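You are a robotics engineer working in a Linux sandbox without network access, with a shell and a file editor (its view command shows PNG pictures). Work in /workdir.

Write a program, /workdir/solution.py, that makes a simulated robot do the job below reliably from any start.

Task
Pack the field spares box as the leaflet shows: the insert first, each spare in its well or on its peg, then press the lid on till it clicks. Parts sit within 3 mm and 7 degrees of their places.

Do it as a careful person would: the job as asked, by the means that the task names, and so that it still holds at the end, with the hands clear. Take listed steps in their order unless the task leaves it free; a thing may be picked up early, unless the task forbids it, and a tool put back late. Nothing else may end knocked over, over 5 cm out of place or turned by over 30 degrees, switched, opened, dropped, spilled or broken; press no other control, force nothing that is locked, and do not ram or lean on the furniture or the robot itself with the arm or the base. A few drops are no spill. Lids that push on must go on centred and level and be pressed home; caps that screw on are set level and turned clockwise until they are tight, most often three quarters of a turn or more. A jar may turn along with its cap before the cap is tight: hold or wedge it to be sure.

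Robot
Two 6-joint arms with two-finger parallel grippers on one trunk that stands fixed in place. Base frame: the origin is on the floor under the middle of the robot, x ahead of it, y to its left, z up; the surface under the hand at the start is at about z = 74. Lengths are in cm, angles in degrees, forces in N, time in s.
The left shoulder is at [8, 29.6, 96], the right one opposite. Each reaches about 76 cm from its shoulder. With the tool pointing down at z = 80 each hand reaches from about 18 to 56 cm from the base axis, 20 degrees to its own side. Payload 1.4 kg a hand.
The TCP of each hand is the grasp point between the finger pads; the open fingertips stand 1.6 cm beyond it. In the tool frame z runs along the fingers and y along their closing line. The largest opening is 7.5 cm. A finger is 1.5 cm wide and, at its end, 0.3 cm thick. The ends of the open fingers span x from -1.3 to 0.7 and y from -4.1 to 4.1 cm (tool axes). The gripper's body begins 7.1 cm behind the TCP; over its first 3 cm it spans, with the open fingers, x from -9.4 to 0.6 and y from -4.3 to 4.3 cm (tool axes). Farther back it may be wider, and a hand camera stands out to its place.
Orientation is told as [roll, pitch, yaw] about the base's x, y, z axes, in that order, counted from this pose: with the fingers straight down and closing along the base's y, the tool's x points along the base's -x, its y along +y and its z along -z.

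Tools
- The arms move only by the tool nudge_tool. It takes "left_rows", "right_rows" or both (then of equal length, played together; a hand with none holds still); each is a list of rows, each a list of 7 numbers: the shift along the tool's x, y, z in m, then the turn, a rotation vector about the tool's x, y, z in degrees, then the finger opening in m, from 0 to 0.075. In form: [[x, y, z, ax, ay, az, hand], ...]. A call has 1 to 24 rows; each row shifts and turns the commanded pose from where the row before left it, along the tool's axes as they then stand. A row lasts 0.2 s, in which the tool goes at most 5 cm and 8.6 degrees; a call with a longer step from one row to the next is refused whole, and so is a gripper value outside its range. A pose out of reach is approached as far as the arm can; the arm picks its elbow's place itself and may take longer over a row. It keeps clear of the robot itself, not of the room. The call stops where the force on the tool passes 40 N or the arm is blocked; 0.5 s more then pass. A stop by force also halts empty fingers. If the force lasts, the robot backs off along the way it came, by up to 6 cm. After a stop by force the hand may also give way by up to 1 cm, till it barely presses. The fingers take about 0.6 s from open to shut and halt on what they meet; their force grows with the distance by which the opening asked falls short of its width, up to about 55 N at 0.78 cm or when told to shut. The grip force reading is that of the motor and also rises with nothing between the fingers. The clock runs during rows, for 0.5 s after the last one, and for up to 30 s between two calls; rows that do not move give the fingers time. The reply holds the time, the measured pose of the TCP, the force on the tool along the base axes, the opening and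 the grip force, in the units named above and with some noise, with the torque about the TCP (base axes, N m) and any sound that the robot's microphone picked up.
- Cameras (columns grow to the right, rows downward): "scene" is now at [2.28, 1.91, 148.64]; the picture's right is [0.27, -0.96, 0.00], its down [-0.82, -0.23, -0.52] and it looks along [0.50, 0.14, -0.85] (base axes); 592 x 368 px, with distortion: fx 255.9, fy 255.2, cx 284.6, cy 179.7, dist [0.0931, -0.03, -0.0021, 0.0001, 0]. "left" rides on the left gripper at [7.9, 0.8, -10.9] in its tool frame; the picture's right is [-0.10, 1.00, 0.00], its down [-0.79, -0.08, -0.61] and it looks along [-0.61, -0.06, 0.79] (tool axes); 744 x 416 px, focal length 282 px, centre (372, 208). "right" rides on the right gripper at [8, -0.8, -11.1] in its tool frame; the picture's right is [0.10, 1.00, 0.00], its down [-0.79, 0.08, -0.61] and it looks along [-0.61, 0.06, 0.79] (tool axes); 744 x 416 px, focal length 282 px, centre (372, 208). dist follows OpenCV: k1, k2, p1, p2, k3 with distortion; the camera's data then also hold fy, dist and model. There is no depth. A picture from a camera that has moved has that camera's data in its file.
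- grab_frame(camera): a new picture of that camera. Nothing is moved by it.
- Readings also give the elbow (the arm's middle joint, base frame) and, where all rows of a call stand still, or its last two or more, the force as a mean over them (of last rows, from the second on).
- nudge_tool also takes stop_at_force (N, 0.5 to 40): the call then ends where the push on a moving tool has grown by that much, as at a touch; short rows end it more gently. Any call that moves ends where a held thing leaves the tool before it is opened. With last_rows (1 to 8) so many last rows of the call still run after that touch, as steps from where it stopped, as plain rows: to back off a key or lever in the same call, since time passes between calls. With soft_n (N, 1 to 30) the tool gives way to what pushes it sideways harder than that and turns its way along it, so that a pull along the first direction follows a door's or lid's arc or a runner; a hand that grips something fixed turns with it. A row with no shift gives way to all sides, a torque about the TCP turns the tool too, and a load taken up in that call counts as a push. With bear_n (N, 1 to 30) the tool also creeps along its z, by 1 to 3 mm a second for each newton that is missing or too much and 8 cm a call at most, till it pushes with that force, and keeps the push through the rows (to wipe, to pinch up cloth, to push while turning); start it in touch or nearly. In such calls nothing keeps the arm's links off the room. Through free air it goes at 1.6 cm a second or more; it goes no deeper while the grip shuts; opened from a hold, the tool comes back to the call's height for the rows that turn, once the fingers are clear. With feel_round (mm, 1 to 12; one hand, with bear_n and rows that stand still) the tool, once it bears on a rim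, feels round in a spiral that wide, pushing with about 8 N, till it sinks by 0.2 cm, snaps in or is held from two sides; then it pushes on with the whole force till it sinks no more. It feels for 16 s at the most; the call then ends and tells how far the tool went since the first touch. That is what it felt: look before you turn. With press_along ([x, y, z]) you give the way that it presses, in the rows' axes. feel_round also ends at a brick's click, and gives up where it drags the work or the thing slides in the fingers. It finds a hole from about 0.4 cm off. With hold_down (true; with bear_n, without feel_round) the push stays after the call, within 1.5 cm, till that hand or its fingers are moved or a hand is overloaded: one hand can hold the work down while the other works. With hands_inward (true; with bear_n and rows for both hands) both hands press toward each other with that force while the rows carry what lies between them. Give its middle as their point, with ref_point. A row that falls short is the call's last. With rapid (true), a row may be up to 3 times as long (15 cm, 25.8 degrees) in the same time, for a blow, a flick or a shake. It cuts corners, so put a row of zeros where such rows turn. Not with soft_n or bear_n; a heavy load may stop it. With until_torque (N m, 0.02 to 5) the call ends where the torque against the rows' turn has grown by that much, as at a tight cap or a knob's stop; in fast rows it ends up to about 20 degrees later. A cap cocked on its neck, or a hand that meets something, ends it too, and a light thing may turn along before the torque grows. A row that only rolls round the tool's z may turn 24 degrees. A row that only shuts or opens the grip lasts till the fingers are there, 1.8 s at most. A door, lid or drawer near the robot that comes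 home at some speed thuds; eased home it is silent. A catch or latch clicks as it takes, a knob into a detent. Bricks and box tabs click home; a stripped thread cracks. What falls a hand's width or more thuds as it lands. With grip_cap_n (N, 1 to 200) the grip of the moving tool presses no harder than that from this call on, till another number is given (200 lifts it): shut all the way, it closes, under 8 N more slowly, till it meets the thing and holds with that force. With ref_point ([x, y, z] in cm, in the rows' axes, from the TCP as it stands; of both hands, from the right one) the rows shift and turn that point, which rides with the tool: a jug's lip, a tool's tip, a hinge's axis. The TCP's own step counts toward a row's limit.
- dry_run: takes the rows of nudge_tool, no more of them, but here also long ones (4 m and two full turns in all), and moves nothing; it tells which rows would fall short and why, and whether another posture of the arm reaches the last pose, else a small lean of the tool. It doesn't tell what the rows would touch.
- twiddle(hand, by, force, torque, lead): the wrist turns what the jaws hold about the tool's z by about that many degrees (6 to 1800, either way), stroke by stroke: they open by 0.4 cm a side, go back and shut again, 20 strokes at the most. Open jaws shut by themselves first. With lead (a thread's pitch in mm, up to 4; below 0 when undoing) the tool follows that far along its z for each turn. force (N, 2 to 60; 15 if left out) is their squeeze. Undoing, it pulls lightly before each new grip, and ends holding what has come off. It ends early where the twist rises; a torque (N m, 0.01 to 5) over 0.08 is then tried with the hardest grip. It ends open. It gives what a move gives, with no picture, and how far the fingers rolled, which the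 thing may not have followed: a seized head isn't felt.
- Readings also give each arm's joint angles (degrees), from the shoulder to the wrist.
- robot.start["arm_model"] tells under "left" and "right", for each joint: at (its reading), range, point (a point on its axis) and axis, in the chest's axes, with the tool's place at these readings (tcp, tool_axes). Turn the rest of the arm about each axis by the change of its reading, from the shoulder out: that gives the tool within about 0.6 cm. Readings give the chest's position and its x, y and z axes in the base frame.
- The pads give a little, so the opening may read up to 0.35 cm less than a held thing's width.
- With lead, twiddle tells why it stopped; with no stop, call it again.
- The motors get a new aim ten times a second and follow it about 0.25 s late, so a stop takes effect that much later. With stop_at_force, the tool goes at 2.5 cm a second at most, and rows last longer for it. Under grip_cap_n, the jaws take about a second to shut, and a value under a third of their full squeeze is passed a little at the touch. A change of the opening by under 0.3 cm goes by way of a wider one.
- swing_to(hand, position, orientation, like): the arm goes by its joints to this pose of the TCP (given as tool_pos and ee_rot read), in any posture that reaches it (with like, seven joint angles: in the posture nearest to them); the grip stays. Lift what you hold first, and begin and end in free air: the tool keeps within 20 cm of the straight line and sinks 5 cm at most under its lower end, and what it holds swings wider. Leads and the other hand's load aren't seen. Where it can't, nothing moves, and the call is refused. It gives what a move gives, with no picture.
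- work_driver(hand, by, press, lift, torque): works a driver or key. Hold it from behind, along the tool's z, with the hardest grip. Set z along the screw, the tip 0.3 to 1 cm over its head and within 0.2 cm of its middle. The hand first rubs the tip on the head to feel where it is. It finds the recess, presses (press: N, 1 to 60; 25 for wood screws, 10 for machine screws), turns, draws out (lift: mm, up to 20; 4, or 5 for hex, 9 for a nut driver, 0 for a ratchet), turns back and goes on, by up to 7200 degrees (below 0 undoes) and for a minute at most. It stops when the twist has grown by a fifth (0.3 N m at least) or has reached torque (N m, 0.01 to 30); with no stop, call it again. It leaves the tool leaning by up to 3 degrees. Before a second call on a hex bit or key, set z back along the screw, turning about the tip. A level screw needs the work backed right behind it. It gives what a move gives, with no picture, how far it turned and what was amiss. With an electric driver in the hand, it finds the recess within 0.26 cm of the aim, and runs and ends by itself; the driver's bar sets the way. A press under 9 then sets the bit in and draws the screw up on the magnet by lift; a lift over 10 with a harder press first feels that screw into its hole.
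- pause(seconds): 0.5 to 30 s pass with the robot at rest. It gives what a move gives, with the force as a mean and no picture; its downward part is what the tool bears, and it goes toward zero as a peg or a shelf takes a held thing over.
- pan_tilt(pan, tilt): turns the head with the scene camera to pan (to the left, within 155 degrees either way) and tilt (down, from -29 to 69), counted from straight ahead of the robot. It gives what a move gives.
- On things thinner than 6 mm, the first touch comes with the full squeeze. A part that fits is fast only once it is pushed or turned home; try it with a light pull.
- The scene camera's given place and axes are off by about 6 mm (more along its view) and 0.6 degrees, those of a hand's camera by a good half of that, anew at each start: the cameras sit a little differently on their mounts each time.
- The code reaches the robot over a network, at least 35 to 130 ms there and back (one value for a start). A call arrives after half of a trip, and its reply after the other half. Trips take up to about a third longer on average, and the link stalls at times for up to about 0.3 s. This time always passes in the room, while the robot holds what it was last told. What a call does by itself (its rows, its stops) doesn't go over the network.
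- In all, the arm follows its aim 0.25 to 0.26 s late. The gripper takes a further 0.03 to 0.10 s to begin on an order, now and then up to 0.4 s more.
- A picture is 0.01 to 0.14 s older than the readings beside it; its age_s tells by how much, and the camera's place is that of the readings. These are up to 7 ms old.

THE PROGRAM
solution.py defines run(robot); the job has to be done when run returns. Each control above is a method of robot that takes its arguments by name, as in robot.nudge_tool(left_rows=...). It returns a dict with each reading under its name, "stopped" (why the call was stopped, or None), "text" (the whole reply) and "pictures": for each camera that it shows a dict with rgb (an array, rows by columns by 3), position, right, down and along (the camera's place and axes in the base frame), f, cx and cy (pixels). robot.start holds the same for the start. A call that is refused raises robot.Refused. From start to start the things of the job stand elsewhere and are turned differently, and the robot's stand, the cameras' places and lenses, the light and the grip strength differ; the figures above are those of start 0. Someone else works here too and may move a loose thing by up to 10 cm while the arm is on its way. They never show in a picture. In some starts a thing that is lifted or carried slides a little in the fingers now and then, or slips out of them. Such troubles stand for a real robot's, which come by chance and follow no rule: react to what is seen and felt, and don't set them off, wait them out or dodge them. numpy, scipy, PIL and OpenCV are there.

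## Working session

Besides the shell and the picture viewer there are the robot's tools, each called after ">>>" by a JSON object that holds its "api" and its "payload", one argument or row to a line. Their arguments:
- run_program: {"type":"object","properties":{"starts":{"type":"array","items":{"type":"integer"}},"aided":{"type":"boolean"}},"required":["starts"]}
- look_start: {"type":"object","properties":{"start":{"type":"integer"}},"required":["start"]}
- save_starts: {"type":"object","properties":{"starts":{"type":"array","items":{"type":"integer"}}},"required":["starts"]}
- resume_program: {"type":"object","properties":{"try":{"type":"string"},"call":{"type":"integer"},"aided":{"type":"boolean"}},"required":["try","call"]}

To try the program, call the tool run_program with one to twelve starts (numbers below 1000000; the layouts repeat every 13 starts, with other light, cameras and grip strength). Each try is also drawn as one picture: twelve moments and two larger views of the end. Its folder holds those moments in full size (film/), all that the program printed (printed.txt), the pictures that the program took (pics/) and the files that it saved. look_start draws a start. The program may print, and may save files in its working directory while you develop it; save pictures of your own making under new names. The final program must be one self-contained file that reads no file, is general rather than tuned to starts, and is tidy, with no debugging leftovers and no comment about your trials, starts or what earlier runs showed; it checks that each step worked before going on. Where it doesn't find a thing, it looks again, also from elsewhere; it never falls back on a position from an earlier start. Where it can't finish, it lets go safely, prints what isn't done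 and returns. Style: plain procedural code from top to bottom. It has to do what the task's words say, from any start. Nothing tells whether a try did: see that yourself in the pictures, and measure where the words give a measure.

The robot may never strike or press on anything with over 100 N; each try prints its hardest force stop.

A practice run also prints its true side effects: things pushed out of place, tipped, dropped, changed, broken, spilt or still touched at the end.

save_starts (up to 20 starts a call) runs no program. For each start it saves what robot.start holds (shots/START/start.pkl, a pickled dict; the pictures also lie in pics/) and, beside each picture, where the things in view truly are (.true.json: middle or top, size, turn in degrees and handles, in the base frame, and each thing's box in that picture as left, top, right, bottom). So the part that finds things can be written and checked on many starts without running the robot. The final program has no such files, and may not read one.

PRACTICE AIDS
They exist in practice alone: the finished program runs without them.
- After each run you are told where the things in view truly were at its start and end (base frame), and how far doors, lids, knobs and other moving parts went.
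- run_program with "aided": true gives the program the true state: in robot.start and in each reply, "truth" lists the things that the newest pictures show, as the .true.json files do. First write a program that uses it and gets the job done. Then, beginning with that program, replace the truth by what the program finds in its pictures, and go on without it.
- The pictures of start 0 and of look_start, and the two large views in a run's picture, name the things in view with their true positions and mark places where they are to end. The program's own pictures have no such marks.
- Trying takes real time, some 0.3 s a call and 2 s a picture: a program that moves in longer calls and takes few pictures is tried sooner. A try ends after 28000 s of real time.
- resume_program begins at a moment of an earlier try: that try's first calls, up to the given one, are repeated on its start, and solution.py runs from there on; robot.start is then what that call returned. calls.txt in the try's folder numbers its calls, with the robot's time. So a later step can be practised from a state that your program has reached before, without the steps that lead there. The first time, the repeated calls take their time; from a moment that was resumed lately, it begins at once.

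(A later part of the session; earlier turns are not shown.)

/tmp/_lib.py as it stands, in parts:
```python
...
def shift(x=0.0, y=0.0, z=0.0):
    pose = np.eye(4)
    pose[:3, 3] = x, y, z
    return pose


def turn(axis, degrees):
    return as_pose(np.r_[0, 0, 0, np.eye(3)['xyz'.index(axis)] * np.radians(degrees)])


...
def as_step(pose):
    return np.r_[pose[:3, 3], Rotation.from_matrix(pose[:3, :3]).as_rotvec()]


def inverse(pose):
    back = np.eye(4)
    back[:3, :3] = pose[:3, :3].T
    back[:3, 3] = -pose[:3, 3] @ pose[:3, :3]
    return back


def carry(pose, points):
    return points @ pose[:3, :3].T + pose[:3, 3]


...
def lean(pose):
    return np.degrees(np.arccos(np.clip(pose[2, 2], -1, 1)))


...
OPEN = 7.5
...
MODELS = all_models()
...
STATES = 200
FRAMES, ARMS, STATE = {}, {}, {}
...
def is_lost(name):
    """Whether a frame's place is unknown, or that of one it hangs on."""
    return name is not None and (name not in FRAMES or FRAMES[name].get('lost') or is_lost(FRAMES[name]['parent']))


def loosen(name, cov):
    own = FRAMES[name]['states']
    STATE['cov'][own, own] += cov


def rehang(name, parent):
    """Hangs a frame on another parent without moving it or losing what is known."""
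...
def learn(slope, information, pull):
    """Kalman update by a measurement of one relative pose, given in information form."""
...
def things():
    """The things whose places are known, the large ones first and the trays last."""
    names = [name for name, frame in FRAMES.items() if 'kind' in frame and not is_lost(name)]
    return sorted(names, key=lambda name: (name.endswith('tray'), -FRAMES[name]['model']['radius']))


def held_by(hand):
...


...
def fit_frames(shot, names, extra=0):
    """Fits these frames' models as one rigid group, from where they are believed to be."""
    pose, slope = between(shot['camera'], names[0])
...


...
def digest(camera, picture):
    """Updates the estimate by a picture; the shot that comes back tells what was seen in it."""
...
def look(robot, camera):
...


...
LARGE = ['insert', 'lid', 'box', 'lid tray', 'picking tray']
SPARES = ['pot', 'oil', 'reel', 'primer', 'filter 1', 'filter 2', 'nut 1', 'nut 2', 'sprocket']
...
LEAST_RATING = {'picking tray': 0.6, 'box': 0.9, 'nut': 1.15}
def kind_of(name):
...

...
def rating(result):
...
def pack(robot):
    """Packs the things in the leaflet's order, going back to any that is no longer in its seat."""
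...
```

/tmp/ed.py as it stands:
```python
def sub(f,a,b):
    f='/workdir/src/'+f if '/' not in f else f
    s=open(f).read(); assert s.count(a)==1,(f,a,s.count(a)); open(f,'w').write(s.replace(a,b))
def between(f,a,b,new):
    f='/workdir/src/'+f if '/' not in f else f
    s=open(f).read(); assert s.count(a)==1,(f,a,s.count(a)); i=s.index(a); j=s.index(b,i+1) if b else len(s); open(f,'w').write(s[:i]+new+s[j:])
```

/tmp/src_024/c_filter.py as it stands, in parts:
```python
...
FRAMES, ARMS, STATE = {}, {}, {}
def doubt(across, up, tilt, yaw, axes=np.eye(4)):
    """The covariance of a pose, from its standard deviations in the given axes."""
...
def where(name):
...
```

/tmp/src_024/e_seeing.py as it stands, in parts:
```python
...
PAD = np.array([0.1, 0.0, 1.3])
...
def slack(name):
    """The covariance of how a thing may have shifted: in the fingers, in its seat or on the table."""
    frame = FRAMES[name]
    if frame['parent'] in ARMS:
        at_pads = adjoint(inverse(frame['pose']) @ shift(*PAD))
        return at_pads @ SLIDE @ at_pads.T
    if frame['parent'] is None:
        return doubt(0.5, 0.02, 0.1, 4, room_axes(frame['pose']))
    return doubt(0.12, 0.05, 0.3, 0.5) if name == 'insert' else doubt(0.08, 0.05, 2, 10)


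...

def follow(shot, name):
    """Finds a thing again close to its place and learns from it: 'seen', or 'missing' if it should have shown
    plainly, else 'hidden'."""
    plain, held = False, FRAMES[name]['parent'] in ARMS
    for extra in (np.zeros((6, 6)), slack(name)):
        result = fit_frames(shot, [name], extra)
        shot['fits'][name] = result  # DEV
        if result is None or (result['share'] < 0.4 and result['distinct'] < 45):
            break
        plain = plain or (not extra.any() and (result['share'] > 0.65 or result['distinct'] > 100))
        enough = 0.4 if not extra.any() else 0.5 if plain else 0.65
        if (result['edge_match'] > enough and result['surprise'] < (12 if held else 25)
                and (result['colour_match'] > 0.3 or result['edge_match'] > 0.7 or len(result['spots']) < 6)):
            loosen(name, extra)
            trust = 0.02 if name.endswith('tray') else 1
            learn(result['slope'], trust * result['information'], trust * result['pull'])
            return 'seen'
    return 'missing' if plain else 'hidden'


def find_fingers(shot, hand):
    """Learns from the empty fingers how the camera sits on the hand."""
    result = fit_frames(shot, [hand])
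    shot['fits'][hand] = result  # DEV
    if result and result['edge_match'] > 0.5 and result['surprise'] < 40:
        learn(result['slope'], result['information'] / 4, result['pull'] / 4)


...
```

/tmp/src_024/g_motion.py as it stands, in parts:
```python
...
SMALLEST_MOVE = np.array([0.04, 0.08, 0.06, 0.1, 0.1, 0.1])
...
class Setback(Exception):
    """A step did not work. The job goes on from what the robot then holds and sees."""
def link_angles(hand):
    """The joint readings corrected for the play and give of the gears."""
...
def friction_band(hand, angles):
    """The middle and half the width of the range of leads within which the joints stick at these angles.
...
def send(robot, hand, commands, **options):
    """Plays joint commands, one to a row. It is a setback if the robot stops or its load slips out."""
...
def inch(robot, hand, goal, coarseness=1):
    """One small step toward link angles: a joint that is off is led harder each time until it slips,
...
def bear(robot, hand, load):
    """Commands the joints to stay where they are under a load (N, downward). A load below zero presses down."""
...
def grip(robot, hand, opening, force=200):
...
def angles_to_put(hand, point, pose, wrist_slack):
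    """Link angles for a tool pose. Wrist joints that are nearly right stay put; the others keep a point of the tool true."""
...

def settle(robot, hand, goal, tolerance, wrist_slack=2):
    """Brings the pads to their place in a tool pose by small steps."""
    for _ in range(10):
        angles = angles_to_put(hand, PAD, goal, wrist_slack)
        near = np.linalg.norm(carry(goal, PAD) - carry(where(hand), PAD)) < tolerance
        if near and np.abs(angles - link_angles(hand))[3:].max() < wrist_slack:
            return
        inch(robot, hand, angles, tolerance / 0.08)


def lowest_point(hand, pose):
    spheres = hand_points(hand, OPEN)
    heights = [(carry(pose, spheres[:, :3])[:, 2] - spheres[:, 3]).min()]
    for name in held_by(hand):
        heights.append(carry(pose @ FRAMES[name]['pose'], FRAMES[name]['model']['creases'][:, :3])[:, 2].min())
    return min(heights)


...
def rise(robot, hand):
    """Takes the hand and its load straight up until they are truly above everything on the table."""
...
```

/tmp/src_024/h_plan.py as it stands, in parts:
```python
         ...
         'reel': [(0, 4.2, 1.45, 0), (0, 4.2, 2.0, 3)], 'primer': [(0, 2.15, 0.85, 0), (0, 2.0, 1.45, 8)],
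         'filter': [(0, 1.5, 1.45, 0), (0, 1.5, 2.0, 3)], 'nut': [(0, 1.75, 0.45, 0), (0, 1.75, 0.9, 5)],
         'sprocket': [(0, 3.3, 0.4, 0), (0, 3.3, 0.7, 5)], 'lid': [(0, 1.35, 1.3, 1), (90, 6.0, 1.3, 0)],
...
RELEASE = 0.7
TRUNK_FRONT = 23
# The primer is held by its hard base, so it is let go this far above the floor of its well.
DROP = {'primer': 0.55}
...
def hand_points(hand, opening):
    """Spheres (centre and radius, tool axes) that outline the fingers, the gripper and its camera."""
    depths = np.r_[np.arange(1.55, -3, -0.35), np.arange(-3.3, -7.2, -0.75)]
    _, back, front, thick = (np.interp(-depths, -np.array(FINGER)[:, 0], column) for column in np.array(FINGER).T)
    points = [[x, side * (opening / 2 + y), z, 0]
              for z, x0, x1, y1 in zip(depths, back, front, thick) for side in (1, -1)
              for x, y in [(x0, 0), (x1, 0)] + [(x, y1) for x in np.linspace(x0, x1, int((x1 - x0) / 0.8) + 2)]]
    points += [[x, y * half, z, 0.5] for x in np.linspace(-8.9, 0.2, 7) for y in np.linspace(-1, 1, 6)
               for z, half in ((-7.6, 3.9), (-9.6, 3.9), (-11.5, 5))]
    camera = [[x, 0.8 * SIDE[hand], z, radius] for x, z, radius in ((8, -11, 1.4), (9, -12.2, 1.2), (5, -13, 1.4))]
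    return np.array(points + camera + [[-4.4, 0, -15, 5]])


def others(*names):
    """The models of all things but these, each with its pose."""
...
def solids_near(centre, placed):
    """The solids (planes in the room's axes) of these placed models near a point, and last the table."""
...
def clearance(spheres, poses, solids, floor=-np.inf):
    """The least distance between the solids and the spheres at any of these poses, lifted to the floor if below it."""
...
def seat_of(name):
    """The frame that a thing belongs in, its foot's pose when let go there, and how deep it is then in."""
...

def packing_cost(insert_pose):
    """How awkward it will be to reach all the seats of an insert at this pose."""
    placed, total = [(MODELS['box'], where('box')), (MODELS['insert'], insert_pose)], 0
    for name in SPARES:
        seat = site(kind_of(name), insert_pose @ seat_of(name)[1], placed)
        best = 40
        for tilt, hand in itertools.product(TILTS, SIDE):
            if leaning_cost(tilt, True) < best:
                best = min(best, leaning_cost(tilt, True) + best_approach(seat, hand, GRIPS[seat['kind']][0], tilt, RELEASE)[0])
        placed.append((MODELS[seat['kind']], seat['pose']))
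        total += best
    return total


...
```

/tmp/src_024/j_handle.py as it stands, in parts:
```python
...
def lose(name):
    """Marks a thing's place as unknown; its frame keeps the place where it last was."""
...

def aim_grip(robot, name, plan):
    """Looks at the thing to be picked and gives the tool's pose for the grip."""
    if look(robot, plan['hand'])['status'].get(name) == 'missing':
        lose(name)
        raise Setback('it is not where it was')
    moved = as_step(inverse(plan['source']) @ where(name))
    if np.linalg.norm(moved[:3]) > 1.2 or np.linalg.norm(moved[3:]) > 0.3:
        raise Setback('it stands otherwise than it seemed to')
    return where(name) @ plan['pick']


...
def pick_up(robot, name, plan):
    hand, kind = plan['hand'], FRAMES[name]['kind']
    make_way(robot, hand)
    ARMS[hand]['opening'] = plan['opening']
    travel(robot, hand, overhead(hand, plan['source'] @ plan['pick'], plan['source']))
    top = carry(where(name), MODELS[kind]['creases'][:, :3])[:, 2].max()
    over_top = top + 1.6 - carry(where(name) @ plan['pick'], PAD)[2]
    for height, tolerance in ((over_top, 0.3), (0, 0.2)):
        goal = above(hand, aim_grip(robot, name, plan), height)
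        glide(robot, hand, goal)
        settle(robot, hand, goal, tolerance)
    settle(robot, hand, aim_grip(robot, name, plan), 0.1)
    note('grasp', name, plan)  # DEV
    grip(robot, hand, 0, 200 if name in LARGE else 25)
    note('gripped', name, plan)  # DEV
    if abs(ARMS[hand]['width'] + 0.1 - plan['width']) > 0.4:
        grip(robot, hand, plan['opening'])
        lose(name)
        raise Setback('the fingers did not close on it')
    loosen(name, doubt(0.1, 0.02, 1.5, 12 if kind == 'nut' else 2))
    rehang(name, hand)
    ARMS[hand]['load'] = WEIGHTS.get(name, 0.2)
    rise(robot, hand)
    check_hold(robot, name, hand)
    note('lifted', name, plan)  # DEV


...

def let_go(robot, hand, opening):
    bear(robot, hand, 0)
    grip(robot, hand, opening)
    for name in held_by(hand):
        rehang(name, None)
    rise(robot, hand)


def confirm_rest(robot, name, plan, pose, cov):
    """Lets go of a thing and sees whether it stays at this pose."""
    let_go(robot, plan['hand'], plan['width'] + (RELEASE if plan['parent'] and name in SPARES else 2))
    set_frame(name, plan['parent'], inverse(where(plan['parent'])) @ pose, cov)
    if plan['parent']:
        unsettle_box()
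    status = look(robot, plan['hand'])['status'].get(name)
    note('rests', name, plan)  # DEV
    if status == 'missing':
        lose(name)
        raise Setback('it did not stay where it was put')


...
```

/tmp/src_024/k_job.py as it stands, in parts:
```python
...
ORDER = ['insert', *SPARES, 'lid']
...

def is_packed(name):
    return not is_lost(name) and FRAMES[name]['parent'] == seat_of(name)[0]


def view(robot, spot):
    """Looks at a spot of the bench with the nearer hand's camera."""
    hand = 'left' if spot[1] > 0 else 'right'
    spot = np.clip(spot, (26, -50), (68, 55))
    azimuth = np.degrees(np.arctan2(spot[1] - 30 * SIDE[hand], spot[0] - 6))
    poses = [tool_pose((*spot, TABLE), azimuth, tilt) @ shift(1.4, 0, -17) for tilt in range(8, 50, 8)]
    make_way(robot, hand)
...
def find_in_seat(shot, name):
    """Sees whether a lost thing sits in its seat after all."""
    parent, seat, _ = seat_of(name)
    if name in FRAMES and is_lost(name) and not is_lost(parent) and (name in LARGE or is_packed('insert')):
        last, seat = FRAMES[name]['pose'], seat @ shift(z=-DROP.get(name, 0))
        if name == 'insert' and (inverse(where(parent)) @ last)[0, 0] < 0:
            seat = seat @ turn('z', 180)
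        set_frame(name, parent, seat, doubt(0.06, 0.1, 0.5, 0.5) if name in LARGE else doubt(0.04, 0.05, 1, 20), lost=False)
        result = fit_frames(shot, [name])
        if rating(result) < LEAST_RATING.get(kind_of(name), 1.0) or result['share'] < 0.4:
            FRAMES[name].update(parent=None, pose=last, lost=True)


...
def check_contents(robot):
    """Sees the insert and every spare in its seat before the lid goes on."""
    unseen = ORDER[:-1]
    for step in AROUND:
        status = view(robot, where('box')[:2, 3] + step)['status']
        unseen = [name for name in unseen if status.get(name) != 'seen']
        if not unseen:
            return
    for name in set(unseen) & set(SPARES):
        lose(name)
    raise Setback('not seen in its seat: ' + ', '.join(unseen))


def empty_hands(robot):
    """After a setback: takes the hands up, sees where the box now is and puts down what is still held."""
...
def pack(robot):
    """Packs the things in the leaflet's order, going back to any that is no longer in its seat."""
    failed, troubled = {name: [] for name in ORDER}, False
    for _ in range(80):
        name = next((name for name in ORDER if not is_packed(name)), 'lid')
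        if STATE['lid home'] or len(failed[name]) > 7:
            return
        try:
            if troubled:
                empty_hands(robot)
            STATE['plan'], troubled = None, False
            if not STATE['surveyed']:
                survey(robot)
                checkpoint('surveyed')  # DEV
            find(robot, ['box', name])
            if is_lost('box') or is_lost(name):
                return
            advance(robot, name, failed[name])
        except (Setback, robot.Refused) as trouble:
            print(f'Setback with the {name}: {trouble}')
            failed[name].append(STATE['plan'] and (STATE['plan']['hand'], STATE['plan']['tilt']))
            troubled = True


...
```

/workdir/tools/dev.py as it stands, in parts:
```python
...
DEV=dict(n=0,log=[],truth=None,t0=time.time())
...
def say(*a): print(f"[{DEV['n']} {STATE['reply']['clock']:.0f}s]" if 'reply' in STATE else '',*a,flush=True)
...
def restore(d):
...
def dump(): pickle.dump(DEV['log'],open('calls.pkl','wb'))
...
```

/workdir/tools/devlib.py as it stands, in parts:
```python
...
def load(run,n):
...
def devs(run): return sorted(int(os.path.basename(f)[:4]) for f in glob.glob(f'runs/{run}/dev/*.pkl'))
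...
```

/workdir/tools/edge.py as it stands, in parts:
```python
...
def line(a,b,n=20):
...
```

```bash
cd /workdir && export OMP_NUM_THREADS=1 OPENBLAS_NUM_THREADS=1 && sed -n '1,154p' src/c_filter.py; cat > /tmp/t12.py <<'EOF'
exec(open('/workdir/tools/devlib.py').read())
ASK=doubt(0.1,0.25,7,10); rows=[]
for run in sys.argv[2:]:
    for n in devs(run):
        d=load(run,n)
        names=[m for m in things() if m in SPARES and FRAMES[m]['parent']=='insert']
        if not names or d['camera']=='scene' or np.linalg.norm(where(d['camera'])[:2,3]-where('box')[:2,3])>22: continue
        if held_by(d['camera']) and n%3: continue
        shot=digest(d['camera'],d['picture'])
        for m in names:
            for fake in (0,8):
                keep=FRAMES[m]['pose']
                if fake: FRAMES[m]['pose']=keep@turn('z',n*37%360)@turn('x',fake)@turn('z',-(n*37%360))
                a=fit_frames(shot,[m]); b=fit_frames(shot,[m],ASK)
                if a and b:
                    rows.append(dict(run=run,n=n,name=m,fake=fake,held=bool(held_by(d['camera'])),ea=a['edge_match'],eb=b['edge_match'],sh=a['share'],di=a['distinct'],dist=a['pose'][2,3],step=b['step'],sur=b['surprise'],status=shot['status'].get(m),lean0=lean(keep)))
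                FRAMES[m]['pose']=keep
pickle.dump(rows,open(sys.argv[1],'wb'))
EOF
time (python3 /tmp/t12.py /tmp/r1.pkl 024_start1 021_start4 & python3 /tmp/t12.py /tmp/r2.pkl 024_start9 021_start0; wait)
```

```text
# ---------------------------------------------------------------- the estimate
# Frames hang on one another: a thing on the room, on the box or on a hand; a
# hand on its arm's foot; a camera on its hand. Each has six error states, and
# each arm sixteen more: joint offsets, flex under its weight and gear play.

ARM_SPREAD = np.r_[1, 1, 1, 3, 3, 4, [0.3] * 4, [0.05] * 6]
ARM_USUAL = np.r_[[0.0] * 6, 0.2, 0.3, 0.35, 0.5, 0.18, 0.07, 0.05, 0.07, 0.13, 0.1]
WOBBLE = np.diag(np.r_[[0.04] * 3, np.radians([0.12] * 3)] ** 2)
STATES = 200
FRAMES, ARMS, STATE = {}, {}, {}


def doubt(across, up, tilt, yaw, axes=np.eye(4)):
    """The covariance of a pose, from its standard deviations in the given axes."""
    factor = adjoint(axes) * np.r_[across, across, up, np.radians([tilt, tilt, yaw])]
    return factor @ factor.T


def room_axes(pose):
    """The room's axes at a pose's origin, as seen from that pose."""
    return inverse(pose) @ shift(*pose[:3, 3])


def set_frame(name, parent, pose, cov, **more):
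    """Places a frame anew, forgetting what was known of it."""
    if name not in FRAMES:
        first = 2 * len(ARM_SPREAD) + 6 * len(FRAMES)
        FRAMES[name] = dict(states=slice(first, first + 6))
    FRAMES[name].update(more, parent=parent, pose=pose)
    own = FRAMES[name]['states']
    STATE['cov'][own] = STATE['cov'][:, own] = 0
    STATE['cov'][own, own] = cov


def is_lost(name):
    """Whether a frame's place is unknown, or that of one it hangs on."""
    return name is not None and (name not in FRAMES or FRAMES[name].get('lost') or is_lost(FRAMES[name]['parent']))


def loosen(name, cov):
    own = FRAMES[name]['states']
    STATE['cov'][own, own] += cov


def rehang(name, parent):
    """Hangs a frame on another parent without moving it or losing what is known."""
    pose, slope = between(parent, name)
    change = np.eye(STATES)
    change[FRAMES[name]['states']] = slope
    STATE['cov'] = change @ STATE['cov'] @ change.T
    FRAMES[name].update(parent=parent, pose=pose)


def joint_errors(hand, joints, lag):
    """How each of an arm's states adds to its joint angles."""
    tool, axes, points = arm_chain(hand, joints)
    weight_at = carry(tool, np.array([2.0, 0, -11]))
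    lever = np.einsum('ij,ij->i', axes, np.cross(weight_at - points, [0, 0, -1])) / [1, 40, 25, 10, 10, 1]
    return np.c_[np.eye(6), np.diag(lever)[:, 1:5], -np.diag(np.r_[np.clip(lag[0] / 0.3, -1, 1), lag[1:]])]


def note_joints(hand, joints):
    """Takes in a reading. The part of the arm's error that follows no rule fades as it moves or is led anew."""
    arm, own = ARMS[hand], FRAMES[hand]['states']
    lag = arm['command'] - joints
    kept = np.exp(-np.linalg.norm(joints - arm['joints']) / 25 - np.linalg.norm(lag - arm['lag']) / 12)
    STATE['cov'][own] *= kept
    STATE['cov'][:, own] *= kept
    loosen(hand, WOBBLE * (1 - kept ** 2))
    FRAMES[hand]['pose'] = as_pose(kept * as_step(FRAMES[hand]['pose']))
    arm.update(joints=joints, lag=lag, effect=joint_errors(hand, joints, lag), chain=None)


def locate(name):
    """A frame's pose in the room, and its twist for a change of each state."""
    if name is None:
        return np.eye(4), np.zeros((6, STATES))
    frame = FRAMES[name]
    pose, slope = locate(frame['parent'])
    if name in ARMS:
        arm = ARMS[name]
        if arm['chain'] is None:
            tool, axes, points = arm_chain(name, arm['joints'] + arm['effect'] @ arm['errors'])
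            arm['chain'] = tool, np.radians(np.c_[np.cross(points, axes), axes].T) @ arm['effect']
        slope[:, arm['states']] = adjoint(pose) @ arm['chain'][1]
        pose = pose @ arm['chain'][0]
    pose = pose @ frame['pose']
    slope[:, frame['states']] = adjoint(pose)
    return pose, slope


def where(name):
    return locate(name)[0]


def between(first, second):
    """The second frame as seen from the first, and its step for a change of each state."""
    (pose_a, slope_a), (pose_b, slope_b) = locate(first), locate(second)
    return inverse(pose_a) @ pose_b, adjoint(inverse(pose_b)) @ (slope_b - slope_a)


def learn(slope, information, pull):
    """Kalman update by a measurement of one relative pose, given in information form."""
    cov = STATE['cov']
    gain = cov @ slope.T @ np.linalg.inv(information @ slope @ cov @ slope.T + np.eye(6))
    change = gain @ pull
    cov = cov - gain @ information @ slope @ cov
    STATE['cov'] = (cov + cov.T) / 2
    for frame in FRAMES.values():
        frame['pose'] = frame['pose'] @ as_pose(change[frame['states']])
    for arm in ARMS.values():
        arm.update(errors=arm['errors'] + change[arm['states']], chain=None)


def read_tool(reply, hand):
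    pose = shift(*reply[hand + '_tool_pos'])
    pose[:3, :3] = Rotation.from_euler('xyz', reply[hand + '_ee_rot'], degrees=True).as_matrix()
    return pose @ DOWN


def joints_near(hand, joints, spread_of_joints, pose):
    """The joint angles that agree best with a reading of them and a reading of the tool's pose."""
    tool, axes, points = arm_chain(hand, joints)
    weights = 1 / np.r_[[0.012] * 3, np.radians([0.04] * 3)]
    slope = np.radians(np.c_[np.cross(axes, tool[:3, 3] - points), axes]) * weights
    miss = np.r_[pose[:3, 3] - tool[:3, 3], as_step(pose @ inverse(tool))[3:]] * weights
    return joints + np.linalg.solve(slope @ slope.T + np.eye(6) / spread_of_joints ** 2, slope @ miss)


def read_joints(reply, hand):
    return joints_near(hand, np.delete(reply[hand + '_joint angles'], 2), 0.035, read_tool(reply, hand))


def read_camera(picture):
    pose = shift(*picture['position'])
    pose[:3, :3] = Rotation.from_matrix(np.transpose([picture['right'], picture['down'], picture['along']])).as_matrix()
    return pose


def begin_estimate(start):
    FRAMES.clear()
    STATE.update(cov=np.zeros((STATES, STATES)), random=np.random.default_rng(0))
    for k, hand in enumerate(SIDE):
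        tool = read_tool(start, hand)
        joints, own = read_joints(start, hand), slice(k * len(ARM_SPREAD), (k + 1) * len(ARM_SPREAD))
        mount = inverse(tool) @ read_camera(start['pictures'][hand])
        ARMS[hand] = dict(states=own, errors=ARM_USUAL.copy(), joints=joints, command=joints, lag=0, mount=mount)
        STATE['cov'][own, own] = np.diag(ARM_SPREAD ** 2)
        set_frame(hand + ' foot', None, np.eye(4), doubt(0.5, 0.5, 0.4, 0.2, shift(6, 30 * SIDE[hand], 96)))
        set_frame(hand, hand + ' foot', np.eye(4), WOBBLE, model=gripper_model(start[hand + '_grip_width']))
        set_frame(hand + ' camera', hand, mount, doubt(0.25, 0.6, 0.35, 0.35))
        note_joints(hand, joints)


real	1m29.111s
user	2m43.193s
sys	0m7.530s
```

```bash
cd /workdir && cat > /tmp/t13.py <<'EOF'
import pickle,numpy as np
np.set_printoptions(precision=2,suppress=True,linewidth=190)
R=pickle.load(open('/tmp/r1.pkl','rb'))+pickle.load(open('/tmp/r2.pkl','rb'))
for r in R: r['lean']=np.degrees(np.linalg.norm(r['step'][3:5])); r['k']=r['name'].rstrip(' 12'); r['bad']=r['run']=='024_start1' and r['k']=='oil' and 319<r['n']<433
print('truly leaning:',[(r['n'],round(r['ea'],2),round(r['eb'],2),round(r['lean']),round(r['sh'],2)) for r in R if r['bad'] and not r['fake']])
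for k in ['pot','oil','reel','primer','filter','nut','sprocket']:
    for fake in (0,8):
        S=[r for r in R if r['k']==k and r['fake']==fake and not r['bad'] and r['sh']>.4 and not r['held']]
        if not S: continue
        f=lambda g,p=(5,50,95,100):np.percentile([g(r) for r in S],p)
        print(k,fake,len(S),'ea',f(lambda r:r['ea'],(0,5,50,95)),'gain',f(lambda r:r['eb']-r['ea']),'lean',f(lambda r:r['lean']).round(1),'dz',f(lambda r:r['step'][2]),'di',f(lambda r:r['di'],(5,50)))
EOF
python3 /tmp/t13.py | sed 's/  */ /g'
```

```text
truly leaning: [(321, np.float64(0.3), np.float64(0.76), 13, np.float64(0.72)), (364, np.float64(0.61), np.float64(0.69), 3, np.float64(0.72)), (366, np.float64(0.66), np.float64(0.71), 3, np.float64(0.59)), (369, np.float64(0.77), np.float64(0.55), 5, np.float64(0.25)), (408, np.float64(0.8), np.float64(0.8), 1, np.float64(0.75))]
pot 0 40 ea [0.69 0.78 0.87 0.92] gain [-0.01 0.03 0.1 0.2 ] lean [0.3 0.9 1.9 2.3] dz [-0.03 0.02 0.13 0.16] di [30.9 49.5]
pot 8 40 ea [0.14 0.15 0.29 0.46] gain [0.47 0.59 0.74 0.75] lean [6.5 7.8 9. 9.2] dz [-0.06 0.02 0.13 0.16] di [24.95 48. ]
oil 0 39 ea [0.12 0.59 0.74 0.82] gain [-0.03 0.03 0.09 0.71] lean [ 0.3 1.1 3.2 18. ] dz [-0.09 0. 0.12 0.15] di [26. 43.]
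oil 8 42 ea [0.07 0.1 0.18 0.3 ] gain [0.33 0.61 0.72 0.73] lean [ 6.3 8.2 9.6 19.1] dz [-0.16 -0.01 0.13 0.18] di [23.15 45. ]
reel 0 31 ea [0.73 0.8 0.89 0.93] gain [-0.02 0. 0.08 0.18] lean [0.2 0.4 1.6 2.1] dz [-0.04 0.01 0.11 0.15] di [32.5 46. ]
reel 8 31 ea [0.1 0.12 0.25 0.49] gain [0.34 0.63 0.75 0.85] lean [6.5 8. 8.8 9.2] dz [-0.04 0.01 0.09 0.12] di [32. 47.]
primer 0 32 ea [0.55 0.65 0.8 0.91] gain [-0.1 0.03 0.13 0.17] lean [ 0.5 1.7 6.2 12.4] dz [-0.21 -0.04 0.07 0.1 ] di [15. 18.]
primer 8 30 ea [0.06 0.15 0.39 0.59] gain [0.21 0.42 0.73 0.75] lean [ 3.6 6. 8.7 10.3] dz [-0.3 -0.05 0.06 0.1 ] di [13.45 19. ]
filter 0 55 ea [0.44 0.5 0.71 0.85] gain [-0.1 0.01 0.07 0.14] lean [ 0.2 1. 4.6 22.4] dz [-0.08 -0.02 0.19 0.51] di [16. 25.]
filter 8 57 ea [0.1 0.13 0.24 0.39] gain [0.2 0.48 0.64 0.68] lean [ 5.3 7.3 12.3 18.1] dz [-0.13 -0.02 0.17 0.25] di [17.8 24. ]
nut 0 38 ea [0.58 0.63 0.76 0.89] gain [-0.02 0.01 0.06 0.07] lean [0.4 1.6 4.2 4.2] dz [-0.05 0.07 0.15 0.17] di [20.85 32.5 ]
nut 8 39 ea [0.16 0.17 0.31 0.5 ] gain [0.24 0.46 0.63 0.67] lean [ 3.9 7.6 10.3 11.5] dz [-0.05 0.07 0.16 0.2 ] di [21.9 32. ]
sprocket 0 13 ea [0.71 0.72 0.95 0.98] gain [-0.02 0. 0.07 0.1 ] lean [0.2 0.7 1.2 1.3] dz [-0.03 0.03 0.05 0.06] di [35.2 41. ]
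sprocket 8 13 ea [0.36 0.39 0.46 0.61] gain [0.24 0.4 0.51 0.52] lean [7.1 7.6 8.4 8.6] dz [-0.02 0.02 0.05 0.06] di [38.6 44. ]
```

```bash
cd /workdir && export OMP_NUM_THREADS=1 OPENBLAS_NUM_THREADS=1 && cat > /tmp/e.py <<'EOF'
exec(open('/tmp/ed.py').read())
sub('e_seeing.py',"""    return doubt(0.12, 0.05, 0.3, 0.5) if name == 'insert' else doubt(0.08, 0.05, 2, 10)
""","""    return doubt(0.12, 0.05, 0.3, 0.5) if name in LARGE else doubt(0.1, 0.25, 7, 10)
""")
between('e_seeing.py',"def follow(shot, name):","def find_fingers",'''def shows(result):
    return result is not None and (result['share'] > 0.4 or result['distinct'] >= 45)


def credit(result, held):
    """How well a fit's edges match; nothing if it is too far from what was expected or has the wrong colours."""
    if not shows(result) or result['surprise'] > (12 if held else 25):
        return 0
    return result['edge_match'] * (result['colour_match'] > 0.3 or result['edge_match'] > 0.7 or len(result['spots']) < 6)


def follow(shot, name):
    """Finds a thing again, in its place or clearly shifted from it, and learns from it.
    Gives 'seen', or 'missing' if it should have shown plainly, else 'hidden'."""
    result, held = fit_frames(shot, [name]), FRAMES[name]['parent'] in ARMS
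    shot['fits'][name] = result  # DEV
    if not shows(result):
        return 'hidden'
    plain, match = result['share'] > 0.65 or result['distinct'] > 100, credit(result, held)
    if match < 0.7 and (name in LARGE or result['pose'][2, 3] < 35):
        shifted = fit_frames(shot, [name], slack(name))
        if credit(shifted, held) > max(0.5 if plain else 0.65, (match + 0.2) * (match > 0.4)):
            result, match = shifted, credit(shifted, held)
            shot['fits'][name] = result  # DEV
            loosen(name, slack(name))
    if match <= 0.4:
        return 'missing' if plain else 'hidden'
    trust = 0.02 if name.endswith('tray') else 1
    learn(result['slope'], trust * result['information'], trust * result['pull'])
    return 'seen'


''')
sub('k_job.py',"""def is_packed(name):
    return not is_lost(name) and FRAMES[name]['parent'] == seat_of(name)[0]


""","")
sub('h_plan.py',"def packing_cost(insert_pose):",'''def is_packed(name):
    """Whether a thing is in its seat; a spare must also stand upright on the floor of it."""
    parent, seat, _ = seat_of(name)
    if is_lost(name) or FRAMES[name]['parent'] != parent:
        return False
    pose = FRAMES[name]['pose']
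    return name in LARGE or (lean(pose) < 5.5 and pose[2, 3] + DROP.get(name, 0) < seat[2, 3] + 0.3)


def packing_cost(insert_pose):''')
sub('h_plan.py',"TRUNK_FRONT = 23","TRUNK_FRONT = 24")
sub('h_plan.py',"""    return np.array(points + camera + [[-4.4, 0, -15, 5]])""","""    return np.array(points + camera + [[-9.4, y, -8.1, 1.7] for y in (-2.5, 0, 2.5)] + [[-4.4, 0, -15, 5]])""")
sub('h_plan.py',"'nut': [(0, 1.75, 0.45, 0), (0, 1.75, 0.9, 5)]","'nut': [(0, 1.8, 0.45, 0), (0, 1.8, 0.9, 5)]")
sub('k_job.py',"""        result = fit_frames(shot, [name])
        if rating(result) < LEAST_RATING.get(kind_of(name), 1.0) or result['share'] < 0.4:
            FRAMES[name].update(parent=None, pose=last, lost=True)
""","""        result = fit_frames(shot, [name], slack(name))
        if rating(result) < LEAST_RATING.get(kind_of(name), 1.0) or follow(shot, name) != 'seen':
            FRAMES[name].update(parent=None, pose=last, lost=True)
""")
sub('k_job.py',"""        if not unseen:
            return
    for name in set(unseen) & set(SPARES):
        lose(name)
    raise Setback('not seen in its seat: ' + ', '.join(unseen))
""","""        if not unseen:
            break
    for name in set(unseen) & set(SPARES):
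        lose(name)
    amiss = [name for name in ORDER[:-1] if name in unseen or not is_packed(name)]
    if amiss:
        raise Setback('not seen to sit right: ' + ', '.join(amiss))
""")
sub('k_job.py',"""        name = next((name for name in ORDER if not is_packed(name)), 'lid')
""","""        name = 'lid' if is_packed('lid') else next(name for name in ORDER if not is_packed(name))
""")
sub('j_handle.py',"""    moved = as_step(inverse(plan['source']) @ where(name))
    if np.linalg.norm(moved[:3]) > 1.2 or np.linalg.norm(moved[3:]) > 0.3:
""","""    moved = as_step(inverse(plan['source']) @ where(name))
    if np.linalg.norm(moved[:3]) > 1.2 or np.linalg.norm(moved[3:]) > 0.3 or is_packed(name):
""")
sub('j_handle.py',"""        settle(robot, hand, goal, tolerance)
    settle(robot, hand, aim_grip(robot, name, plan), 0.1)
""","""        if settle(robot, hand, goal, tolerance) > 0.7:
            raise Setback('the hand could not get to it')
    if settle(robot, hand, aim_grip(robot, name, plan), 0.1) > 0.45:
        raise Setback('the hand could not get to it')
""")
sub('j_handle.py',"plan['width']) > 0.4:","plan['width']) > 0.3:")
between('g_motion.py',"def settle(","def lowest_point",'''def pads_miss(hand, goal):
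    return np.linalg.norm(carry(goal, PAD) - carry(where(hand), PAD))


def settle(robot, hand, goal, tolerance):
    """Brings the pads to their place in a tool pose by small steps; gives how far off they are left."""
    for _ in range(10):
        angles = angles_to_put(hand, PAD, goal, 2)
        if pads_miss(hand, goal) < tolerance and np.abs(angles - link_angles(hand))[3:].max() < 2:
            break
        inch(robot, hand, angles, tolerance / 0.08)
    return pads_miss(hand, goal)


def creep_up(robot, hand, start, height):
    """Lifts the pads straight up from a tool pose with the wrist held still, in steps so short that they keep to the line."""
    arm = ARMS[hand]
    for _ in range(int(height / 0.2) + 4):
        risen, now = (carry(where(hand), PAD) - carry(start, PAD))[2], link_angles(hand)
        if risen > height:
            return
        error = angles_to_put(hand, PAD, shift(z=risen + 0.35) @ start, 30) - now
        ways, (middle, half) = np.sign(error) * (np.abs(error) > SMALLEST_MOVE), friction_band(hand, now)
        lead = ways * np.maximum(ways * (arm['command'] - now - middle) + np.abs(error), 0.7 * half)
        send(robot, hand, [np.where(ways == 0, arm['command'], now + middle + lead)])
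        say('creep', as_step(inverse(start) @ where(hand) @ shift(*PAD))[:3] - PAD, ARMS[hand]['command'] - link_angles(hand))  # DEV


''')
between('j_handle.py',"def let_go(","def confirm_rest",'''def let_go(robot, hand, opening):
    """Opens the fingers and draws them up past what they held."""
    start, tops = where(hand), [top_of(name) for name in held_by(hand)]
    bear(robot, hand, 0)
    grip(robot, hand, opening)
    for name in held_by(hand):
        rehang(name, None)
    creep_up(robot, hand, start, max(tops, default=0) + 0.3 - carry(start, PAD)[2])
    rise(robot, hand)


def release_opening(name, plan):
    """How wide the fingers can open round a held thing without coming much nearer to others."""
    tool, solids = where(plan['hand']), solids_near(where(name)[:3, 3], others(name))
    openings = [min(OPEN, plan['width'] + extra) for extra in (2, 1.6, 1.3, 1.0, RELEASE)]
    gaps = [clearance(hand_points(plan['hand'], opening), [tool], solids, carry(tool, PAD)[2] + 0.4) for opening in openings]
    return next(opening for opening, gap in zip(openings, gaps) if gap > min(gaps[-1] - 0.03, 0.45))


''')
sub('j_handle.py',"""    let_go(robot, plan['hand'], plan['width'] + (RELEASE if plan['parent'] and name in SPARES else 2))
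""","""    say('release', release_opening(name, plan) - plan['width'])  # DEV
    let_go(robot, plan['hand'], release_opening(name, plan))
""")
sub('j_handle.py',"""    top = carry(where(name), MODELS[kind]['creases'][:, :3])[:, 2].max()
    over_top = top + 1.6""","""    over_top = top_of(name) + 1.6""")
sub('j_handle.py',"def aim_grip(",'''def top_of(name):
    return carry(where(name), FRAMES[name]['model']['creases'][:, :3])[:, 2].max()


def aim_grip(''')
EOF
python3 /tmp/e.py; grep -n "settle(" src/*; cat tools/ex13.py 2>/dev/null || ls tools; ls runs/024_start1/*.pkl | head -50; sed -n '1,20p' runs/024_start1/calls.txt; grep -n "^ *31[3-9]" runs/024_start1/calls.txt
```

```text
src/g_motion.py:186:def settle(robot, hand, goal, tolerance):
src/j_handle.py:50:        if settle(robot, hand, goal, tolerance) > 0.7:
src/j_handle.py:52:    if settle(robot, hand, aim_grip(robot, name, plan), 0.1) > 0.45:
src/j_handle.py:108:        settle(robot, hand, goal, 0.3)
src/j_handle.py:266:        settle(robot, hand, goal, 0.2)
G.json
an5.py
ba.py
ba_ins.py
calib.py
calib_data.py
calls.py
dev.py
devlib.py
edge.py
errfit.py
errfit2.py
exlib.py
find_test.py
kin.py
kin0.py
layouts.pkl
lib.py
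mk.sh
ov.py
plan_test.py
rect.py
replay.py
sheet.py
src_v1
sum.py
track.py
runs/024_start1/calls.pkl
runs/024_start1/cp_1023_hover.pkl
runs/024_start1/cp_1037_done.pkl
runs/024_start1/cp_1067_held.pkl
runs/024_start1/cp_1089_hover.pkl
runs/024_start1/cp_1102_done.pkl
runs/024_start1/cp_114_done.pkl
runs/024_start1/cp_136_held.pkl
runs/024_start1/cp_176_hover.pkl
runs/024_start1/cp_194_done.pkl
runs/024_start1/cp_212_held.pkl
runs/024_start1/cp_21_surveyed.pkl
runs/024_start1/cp_231_done.pkl
runs/024_start1/cp_253_held.pkl
runs/024_start1/cp_308_hover.pkl
runs/024_start1/cp_34_held.pkl
runs/024_start1/cp_377_held.pkl
runs/024_start1/cp_427_hover.pkl
runs/024_start1/cp_440_done.pkl
runs/024_start1/cp_464_held.pkl
runs/024_start1/cp_483_done.pkl
runs/024_start1/cp_512_held.pkl
runs/024_start1/cp_549_hover.pkl
runs/024_start1/cp_560_done.pkl
runs/024_start1/cp_587_held.pkl
runs/024_start1/cp_58_hover.pkl
runs/024_start1/cp_613_hover.pkl
runs/024_start1/cp_630_done.pkl
runs/024_start1/cp_648_held.pkl
runs/024_start1/cp_684_hover.pkl
runs/024_start1/cp_699_done.pkl
runs/024_start1/cp_76_done.pkl
runs/024_start1/cp_773_held.pkl
runs/024_start1/cp_840_hover.pkl
runs/024_start1/cp_853_done.pkl
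runs/024_start1/cp_872_held.pkl
runs/024_start1/cp_904_done.pkl
runs/024_start1/cp_923_held.pkl
runs/024_start1/cp_955_hover.pkl
runs/024_start1/cp_95_held.pkl
runs/024_start1/cp_972_done.pkl
runs/024_start1/cp_987_held.pkl
1 0.8 s swing_to
2 1.6 s swing_to
3 4.1 s nudge_tool
4 5.0 s swing_to
5 6.2 s pan_tilt
6 6.3 s grab_frame
7 23.8 s nudge_tool
8 24.9 s nudge_tool
9 25.7 s swing_to
10 25.9 s grab_frame
11 36.2 s nudge_tool
12 37.1 s swing_to
13 37.2 s grab_frame
14 46.5 s nudge_tool
15 47.4 s swing_to
16 52.0 s nudge_tool
17 52.9 s swing_to
18 53.0 s grab_frame
19 60.7 s nudge_tool
20 61.5 s swing_to
313:313 414.9 s nudge_tool
314:314 416.1 s nudge_tool
315:315 417.1 s nudge_tool
316:316 417.2 s grab_frame
317:317 419.0 s nudge_tool
318:318 420.2 s nudge_tool
319:319 421.8 s nudge_tool
```

```bash
cd /workdir && grep -h "\] grasp" runs/02[14]_*/printed.txt | sed 's/.*grasp \[//; s/\].*//' | python3 -c "
import sys,numpy as np
A=np.array([[float(x) for x in l.split()] for l in sys.stdin]); print(len(A),np.sort(np.linalg.norm(A[:,:3],axis=1))[-8:].round(1))"
cat > /tmp/e.py <<'EOF'
exec(open('/tmp/ed.py').read())
sub('j_handle.py',"""        if settle(robot, hand, goal, tolerance) > 0.7:
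            raise Setback('the hand could not get to it')
    if settle(robot, hand, aim_grip(robot, name, plan), 0.1) > 0.45:
""","""        miss = settle(robot, hand, goal, tolerance)
    if miss > 0.7 or settle(robot, hand, aim_grip(robot, name, plan), 0.1) > 0.45:
""")
EOF
python3 /tmp/e.py
cat > ex25.py <<'EOF'
def resume_from(robot,run,n):
    d=pickle.load(open(f'/workdir/runs/{run}/dev/{n:04d}.pkl','rb')); restore(d)
    c=np.zeros((STATES,STATES)); k=len(STATE['cov']); c[:k,:k]=STATE['cov']; STATE['cov']=c; STATE['reply']=robot.start; DEV['n']=n-1
class Done(Exception): pass
def main(robot):
    global advance
    resume_from(robot,'024_start1',321); look(robot,'left'); say('oil',is_packed('oil'),lean(FRAMES['oil']['pose']))
    a=advance
    def advance(robot,name,failed):
        if name=='primer': raise Done
        a(robot,name,failed)
    try: pack(robot)
    except Done: pass
EOF
tools/mk.sh tools/dev.py ex25.py
```

```text
69 [ 2.   2.3  2.6  2.6  2.8  2.8  3.1 11.9]
2035 solution.py
```

>>> {"api": "resume_program", "payload": {
  "try": "024_start1",
  "call": 320,
  "aided": true
}}

```text
start 1: the program ran to its end; ended at 645 s after 196 calls; force stops 0; side effects: none; picture: runs/025_start1/film.png
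truly, at the start (base frame, cm): field spares box middle [54.1, 15.2, 76.9], turned 177.0 degrees; moulded insert middle [51.0, 44.5, 76.4], turned -90.0 degrees; starter cord reel middle [45.6, 26.3, 75.5], turned 80.0 degrees; fuel filter middle [38.9, 26.3, 75.8], turned 1.0 degrees; fuel filter middle [41.9, -15.3, 75.8], turned -98.0 degrees; mixing oil shot middle [53.3, -23.3, 76.0], turned -173.0 degrees; gear grease pot middle [62.9, -10.3, 76.0], turned 8.0 degrees; fuel primer middle [54.1, -9.2, 75.9], turned -64.0 degrees; rim sprocket middle [40.6, 1.8, 74.6], turned 12.0 degrees; long cover nut middle [33.6, -5.4, 74.8], turned 55.0 degrees; long cover nut middle [70.6, 2.7, 74.8], turned -105.0 degrees; spares box lid middle [64.9, 44.5, 75.7], turned -90.0 degrees; orange t-shirt middle [53.1, 67.4, 77.6], its own corners (two of the hem, then the upper outer ends) [[45.3, 72.0, 74.6], [62.2, 72.7, 74.7], [58.3, 68.7, 74.6], [50.5, 66.8, 74.5]], the middle of its top edge [62.0, 63.9, 75.7], 18% lying open; lid tray middle [58.0, 44.5, 74.6], turned -90.0 degrees
truly, at the end (base frame, cm): field spares box middle [54.3, 15.2, 76.9], turned 177.0 degrees; moulded insert middle [54.2, 15.2, 76.4], turned 177.0 degrees; starter cord reel middle [61.1, 12.3, 76.2], turned 41.0 degrees; fuel filter middle [38.9, 26.3, 75.8], turned 1.0 degrees; fuel filter middle [41.9, -15.3, 75.8], turned -98.0 degrees; mixing oil shot middle [55.9, 11.7, 76.7], turned -125.0 degrees; gear grease pot middle [46.9, 12.8, 76.3], turned 142.0 degrees; fuel primer middle [54.1, -9.2, 75.9], turned -64.0 degrees; rim sprocket middle [40.6, 1.8, 74.6], turned 12.0 degrees; long cover nut middle [33.6, -5.4, 74.8], turned 55.0 degrees; long cover nut middle [70.6, 2.7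, 74.8], turned -105.0 degrees; spares box lid middle [64.9, 44.5, 75.7], turned -90.0 degrees; picking tray middle [54.5, -7.5, 74.6], turned -90.0 degrees; field spares leaflet middle [83.0, 18.0, 87.3], turned -90.0 degrees; lid tray middle [58.0, 44.5, 74.6], turned -90.0 degrees
89/0 pri:88/1 spr:109/1
[454 578s] look left lef:70/0 box:99/1 lid:97/4 ree:86/3 pri:88/1 spr:99/3
[454 578s] grasp [-0.44  0.62 -0.14 -0.36 -0.43 -0.97] true [38.6, 31.2] z74.0 yaw79.0 tilt0 | est [39.04 30.9  73.98] yaw3.6 tilt0.1
[455 581s] gripped 4.12 4.2 21.0
[458 584s] look left box:99/1 lid:109/2 ins:89/1 ree:97/1 oil:78/0 fil:89/0 pri:88/0 spr:109/1
[458 584s] lifted [-0.44 -0.02 -0.13 -0.06  0.64 -1.04] true [38.8, 31.2] z83.4 yaw79.0 tilt1 | est [39.24 30.94 83.44] yaw3.7 tilt0.6
[458 584s] CHECKPOINT held
[461 592s] look left box:89/9 ins:99/6 ree:99/1 oil:89/1 fil:79/12 pri:87/2
[463 595s] look left box:79/9 ins:99/4 ree:99/0 oil:99/1 fil:79/3 pri:87/1
[466 599s] look left box:89/13 ins:99/3 ree:99/0 oil:89/1 fil:79/5 pri:88/1
[492 623s] inched miss 0.58 [ 1.17 -0.75  2.7   0.21 -0.18 -0.45] lag [ 0.1   0.38 -0.04 -0.17 -0.45 -0.28] 
[493 623s] look left box:88/4 ins:99/4 ree:89/0 oil:89/1 pri:88/0
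[493 623s] lined miss 0.47 [ 1.38 -0.59  3.09  0.23 -0.38 -0.37] lag [ 0.09  0.38 -0.02 -0.15 -0.42 -0.3 ] 
[493 623s] CHECKPOINT hover
[497 627s] dipped miss 0.76 [-0.56  0.84 -3.04  0.45  0.25 -0.31] lag [ 0.16  1.77 -0.03 -0.17 -0.48 -0.27] F [-2.8, 0.8, 1.3] 
[500 629s] look left box:98/4 ins:99/5 oil:79/0 pri:88/4
[500 629s] pushed  [-0.04 -0.32 -0.2   0.25  0.1  -0.45] lag [-0.01  2.1   0.37 -1.14  0.18  0.06] F [-3.8, 0.9, 4.1] true [61.1, 12.3] z74.7 yaw41.0 tilt0 | est [61.46 11.92 74.75] yaw-34.9 tilt0.3
[500 629s] release 0.7000000000000002
[503 633s] creep [ 0.11 -0.15  0.08] [ 0.15 -0.56 -0.29  0.31 -0.06  0.04]
[504 634s] creep [ 0.09 -0.18  0.09] [-0.49 -0.92 -0.27  0.31 -0.06  0.05]
[505 635s] creep [ 0.06 -0.15  0.06] [-0.61 -1.26 -0.25  0.33 -0.08  0.06]
[506 636s] creep [ 0.08 -0.08  0.05] [-0.65 -1.67  0.33  0.35 -0.08  0.05]
[507 636s] creep [ 0.09 -0.05  0.02] [-0.66 -2.08  0.45  0.33 -0.08  0.06]
[508 637s] creep [ 0.14  0.04 -0.01] [-0.55 -2.51  0.57  0.31 -0.09  0.02]
[509 638s] creep [ 0.19  0.13 -0.08] [ 0.44 -2.84  0.57  0.31 -0.07  0.02]
[510 639s] creep [-0.19  0.22 -0.44] [ 0.65 -2.69  0.54  0.33 -0.08  0.02]
[511 640s] creep [-0.64  0.16 -0.75] [ 0.69 -2.85  1.08  0.31 -0.06  0.02]
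[512 641s] creep [-0.93  0.1  -1.34] [ 0.66 -2.64  1.26  0.29 -0.04  0.05]
[516 645s] look left lef:80/0 box:109/6 ins:99/8 ree:99/0 oil:89/0 fil:79/2 pri:98/0 spr:109/0 nut:89/1
[516 645s] rests [ 0.   -0.12 -0.13 -0.1   0.18  0.82] true [61.1, 12.3] z74.7 yaw41.0 tilt0 | est [61.49 11.88 74.76] yaw-32.2 tilt0.0
[516 645s] CHECKPOINT done
```

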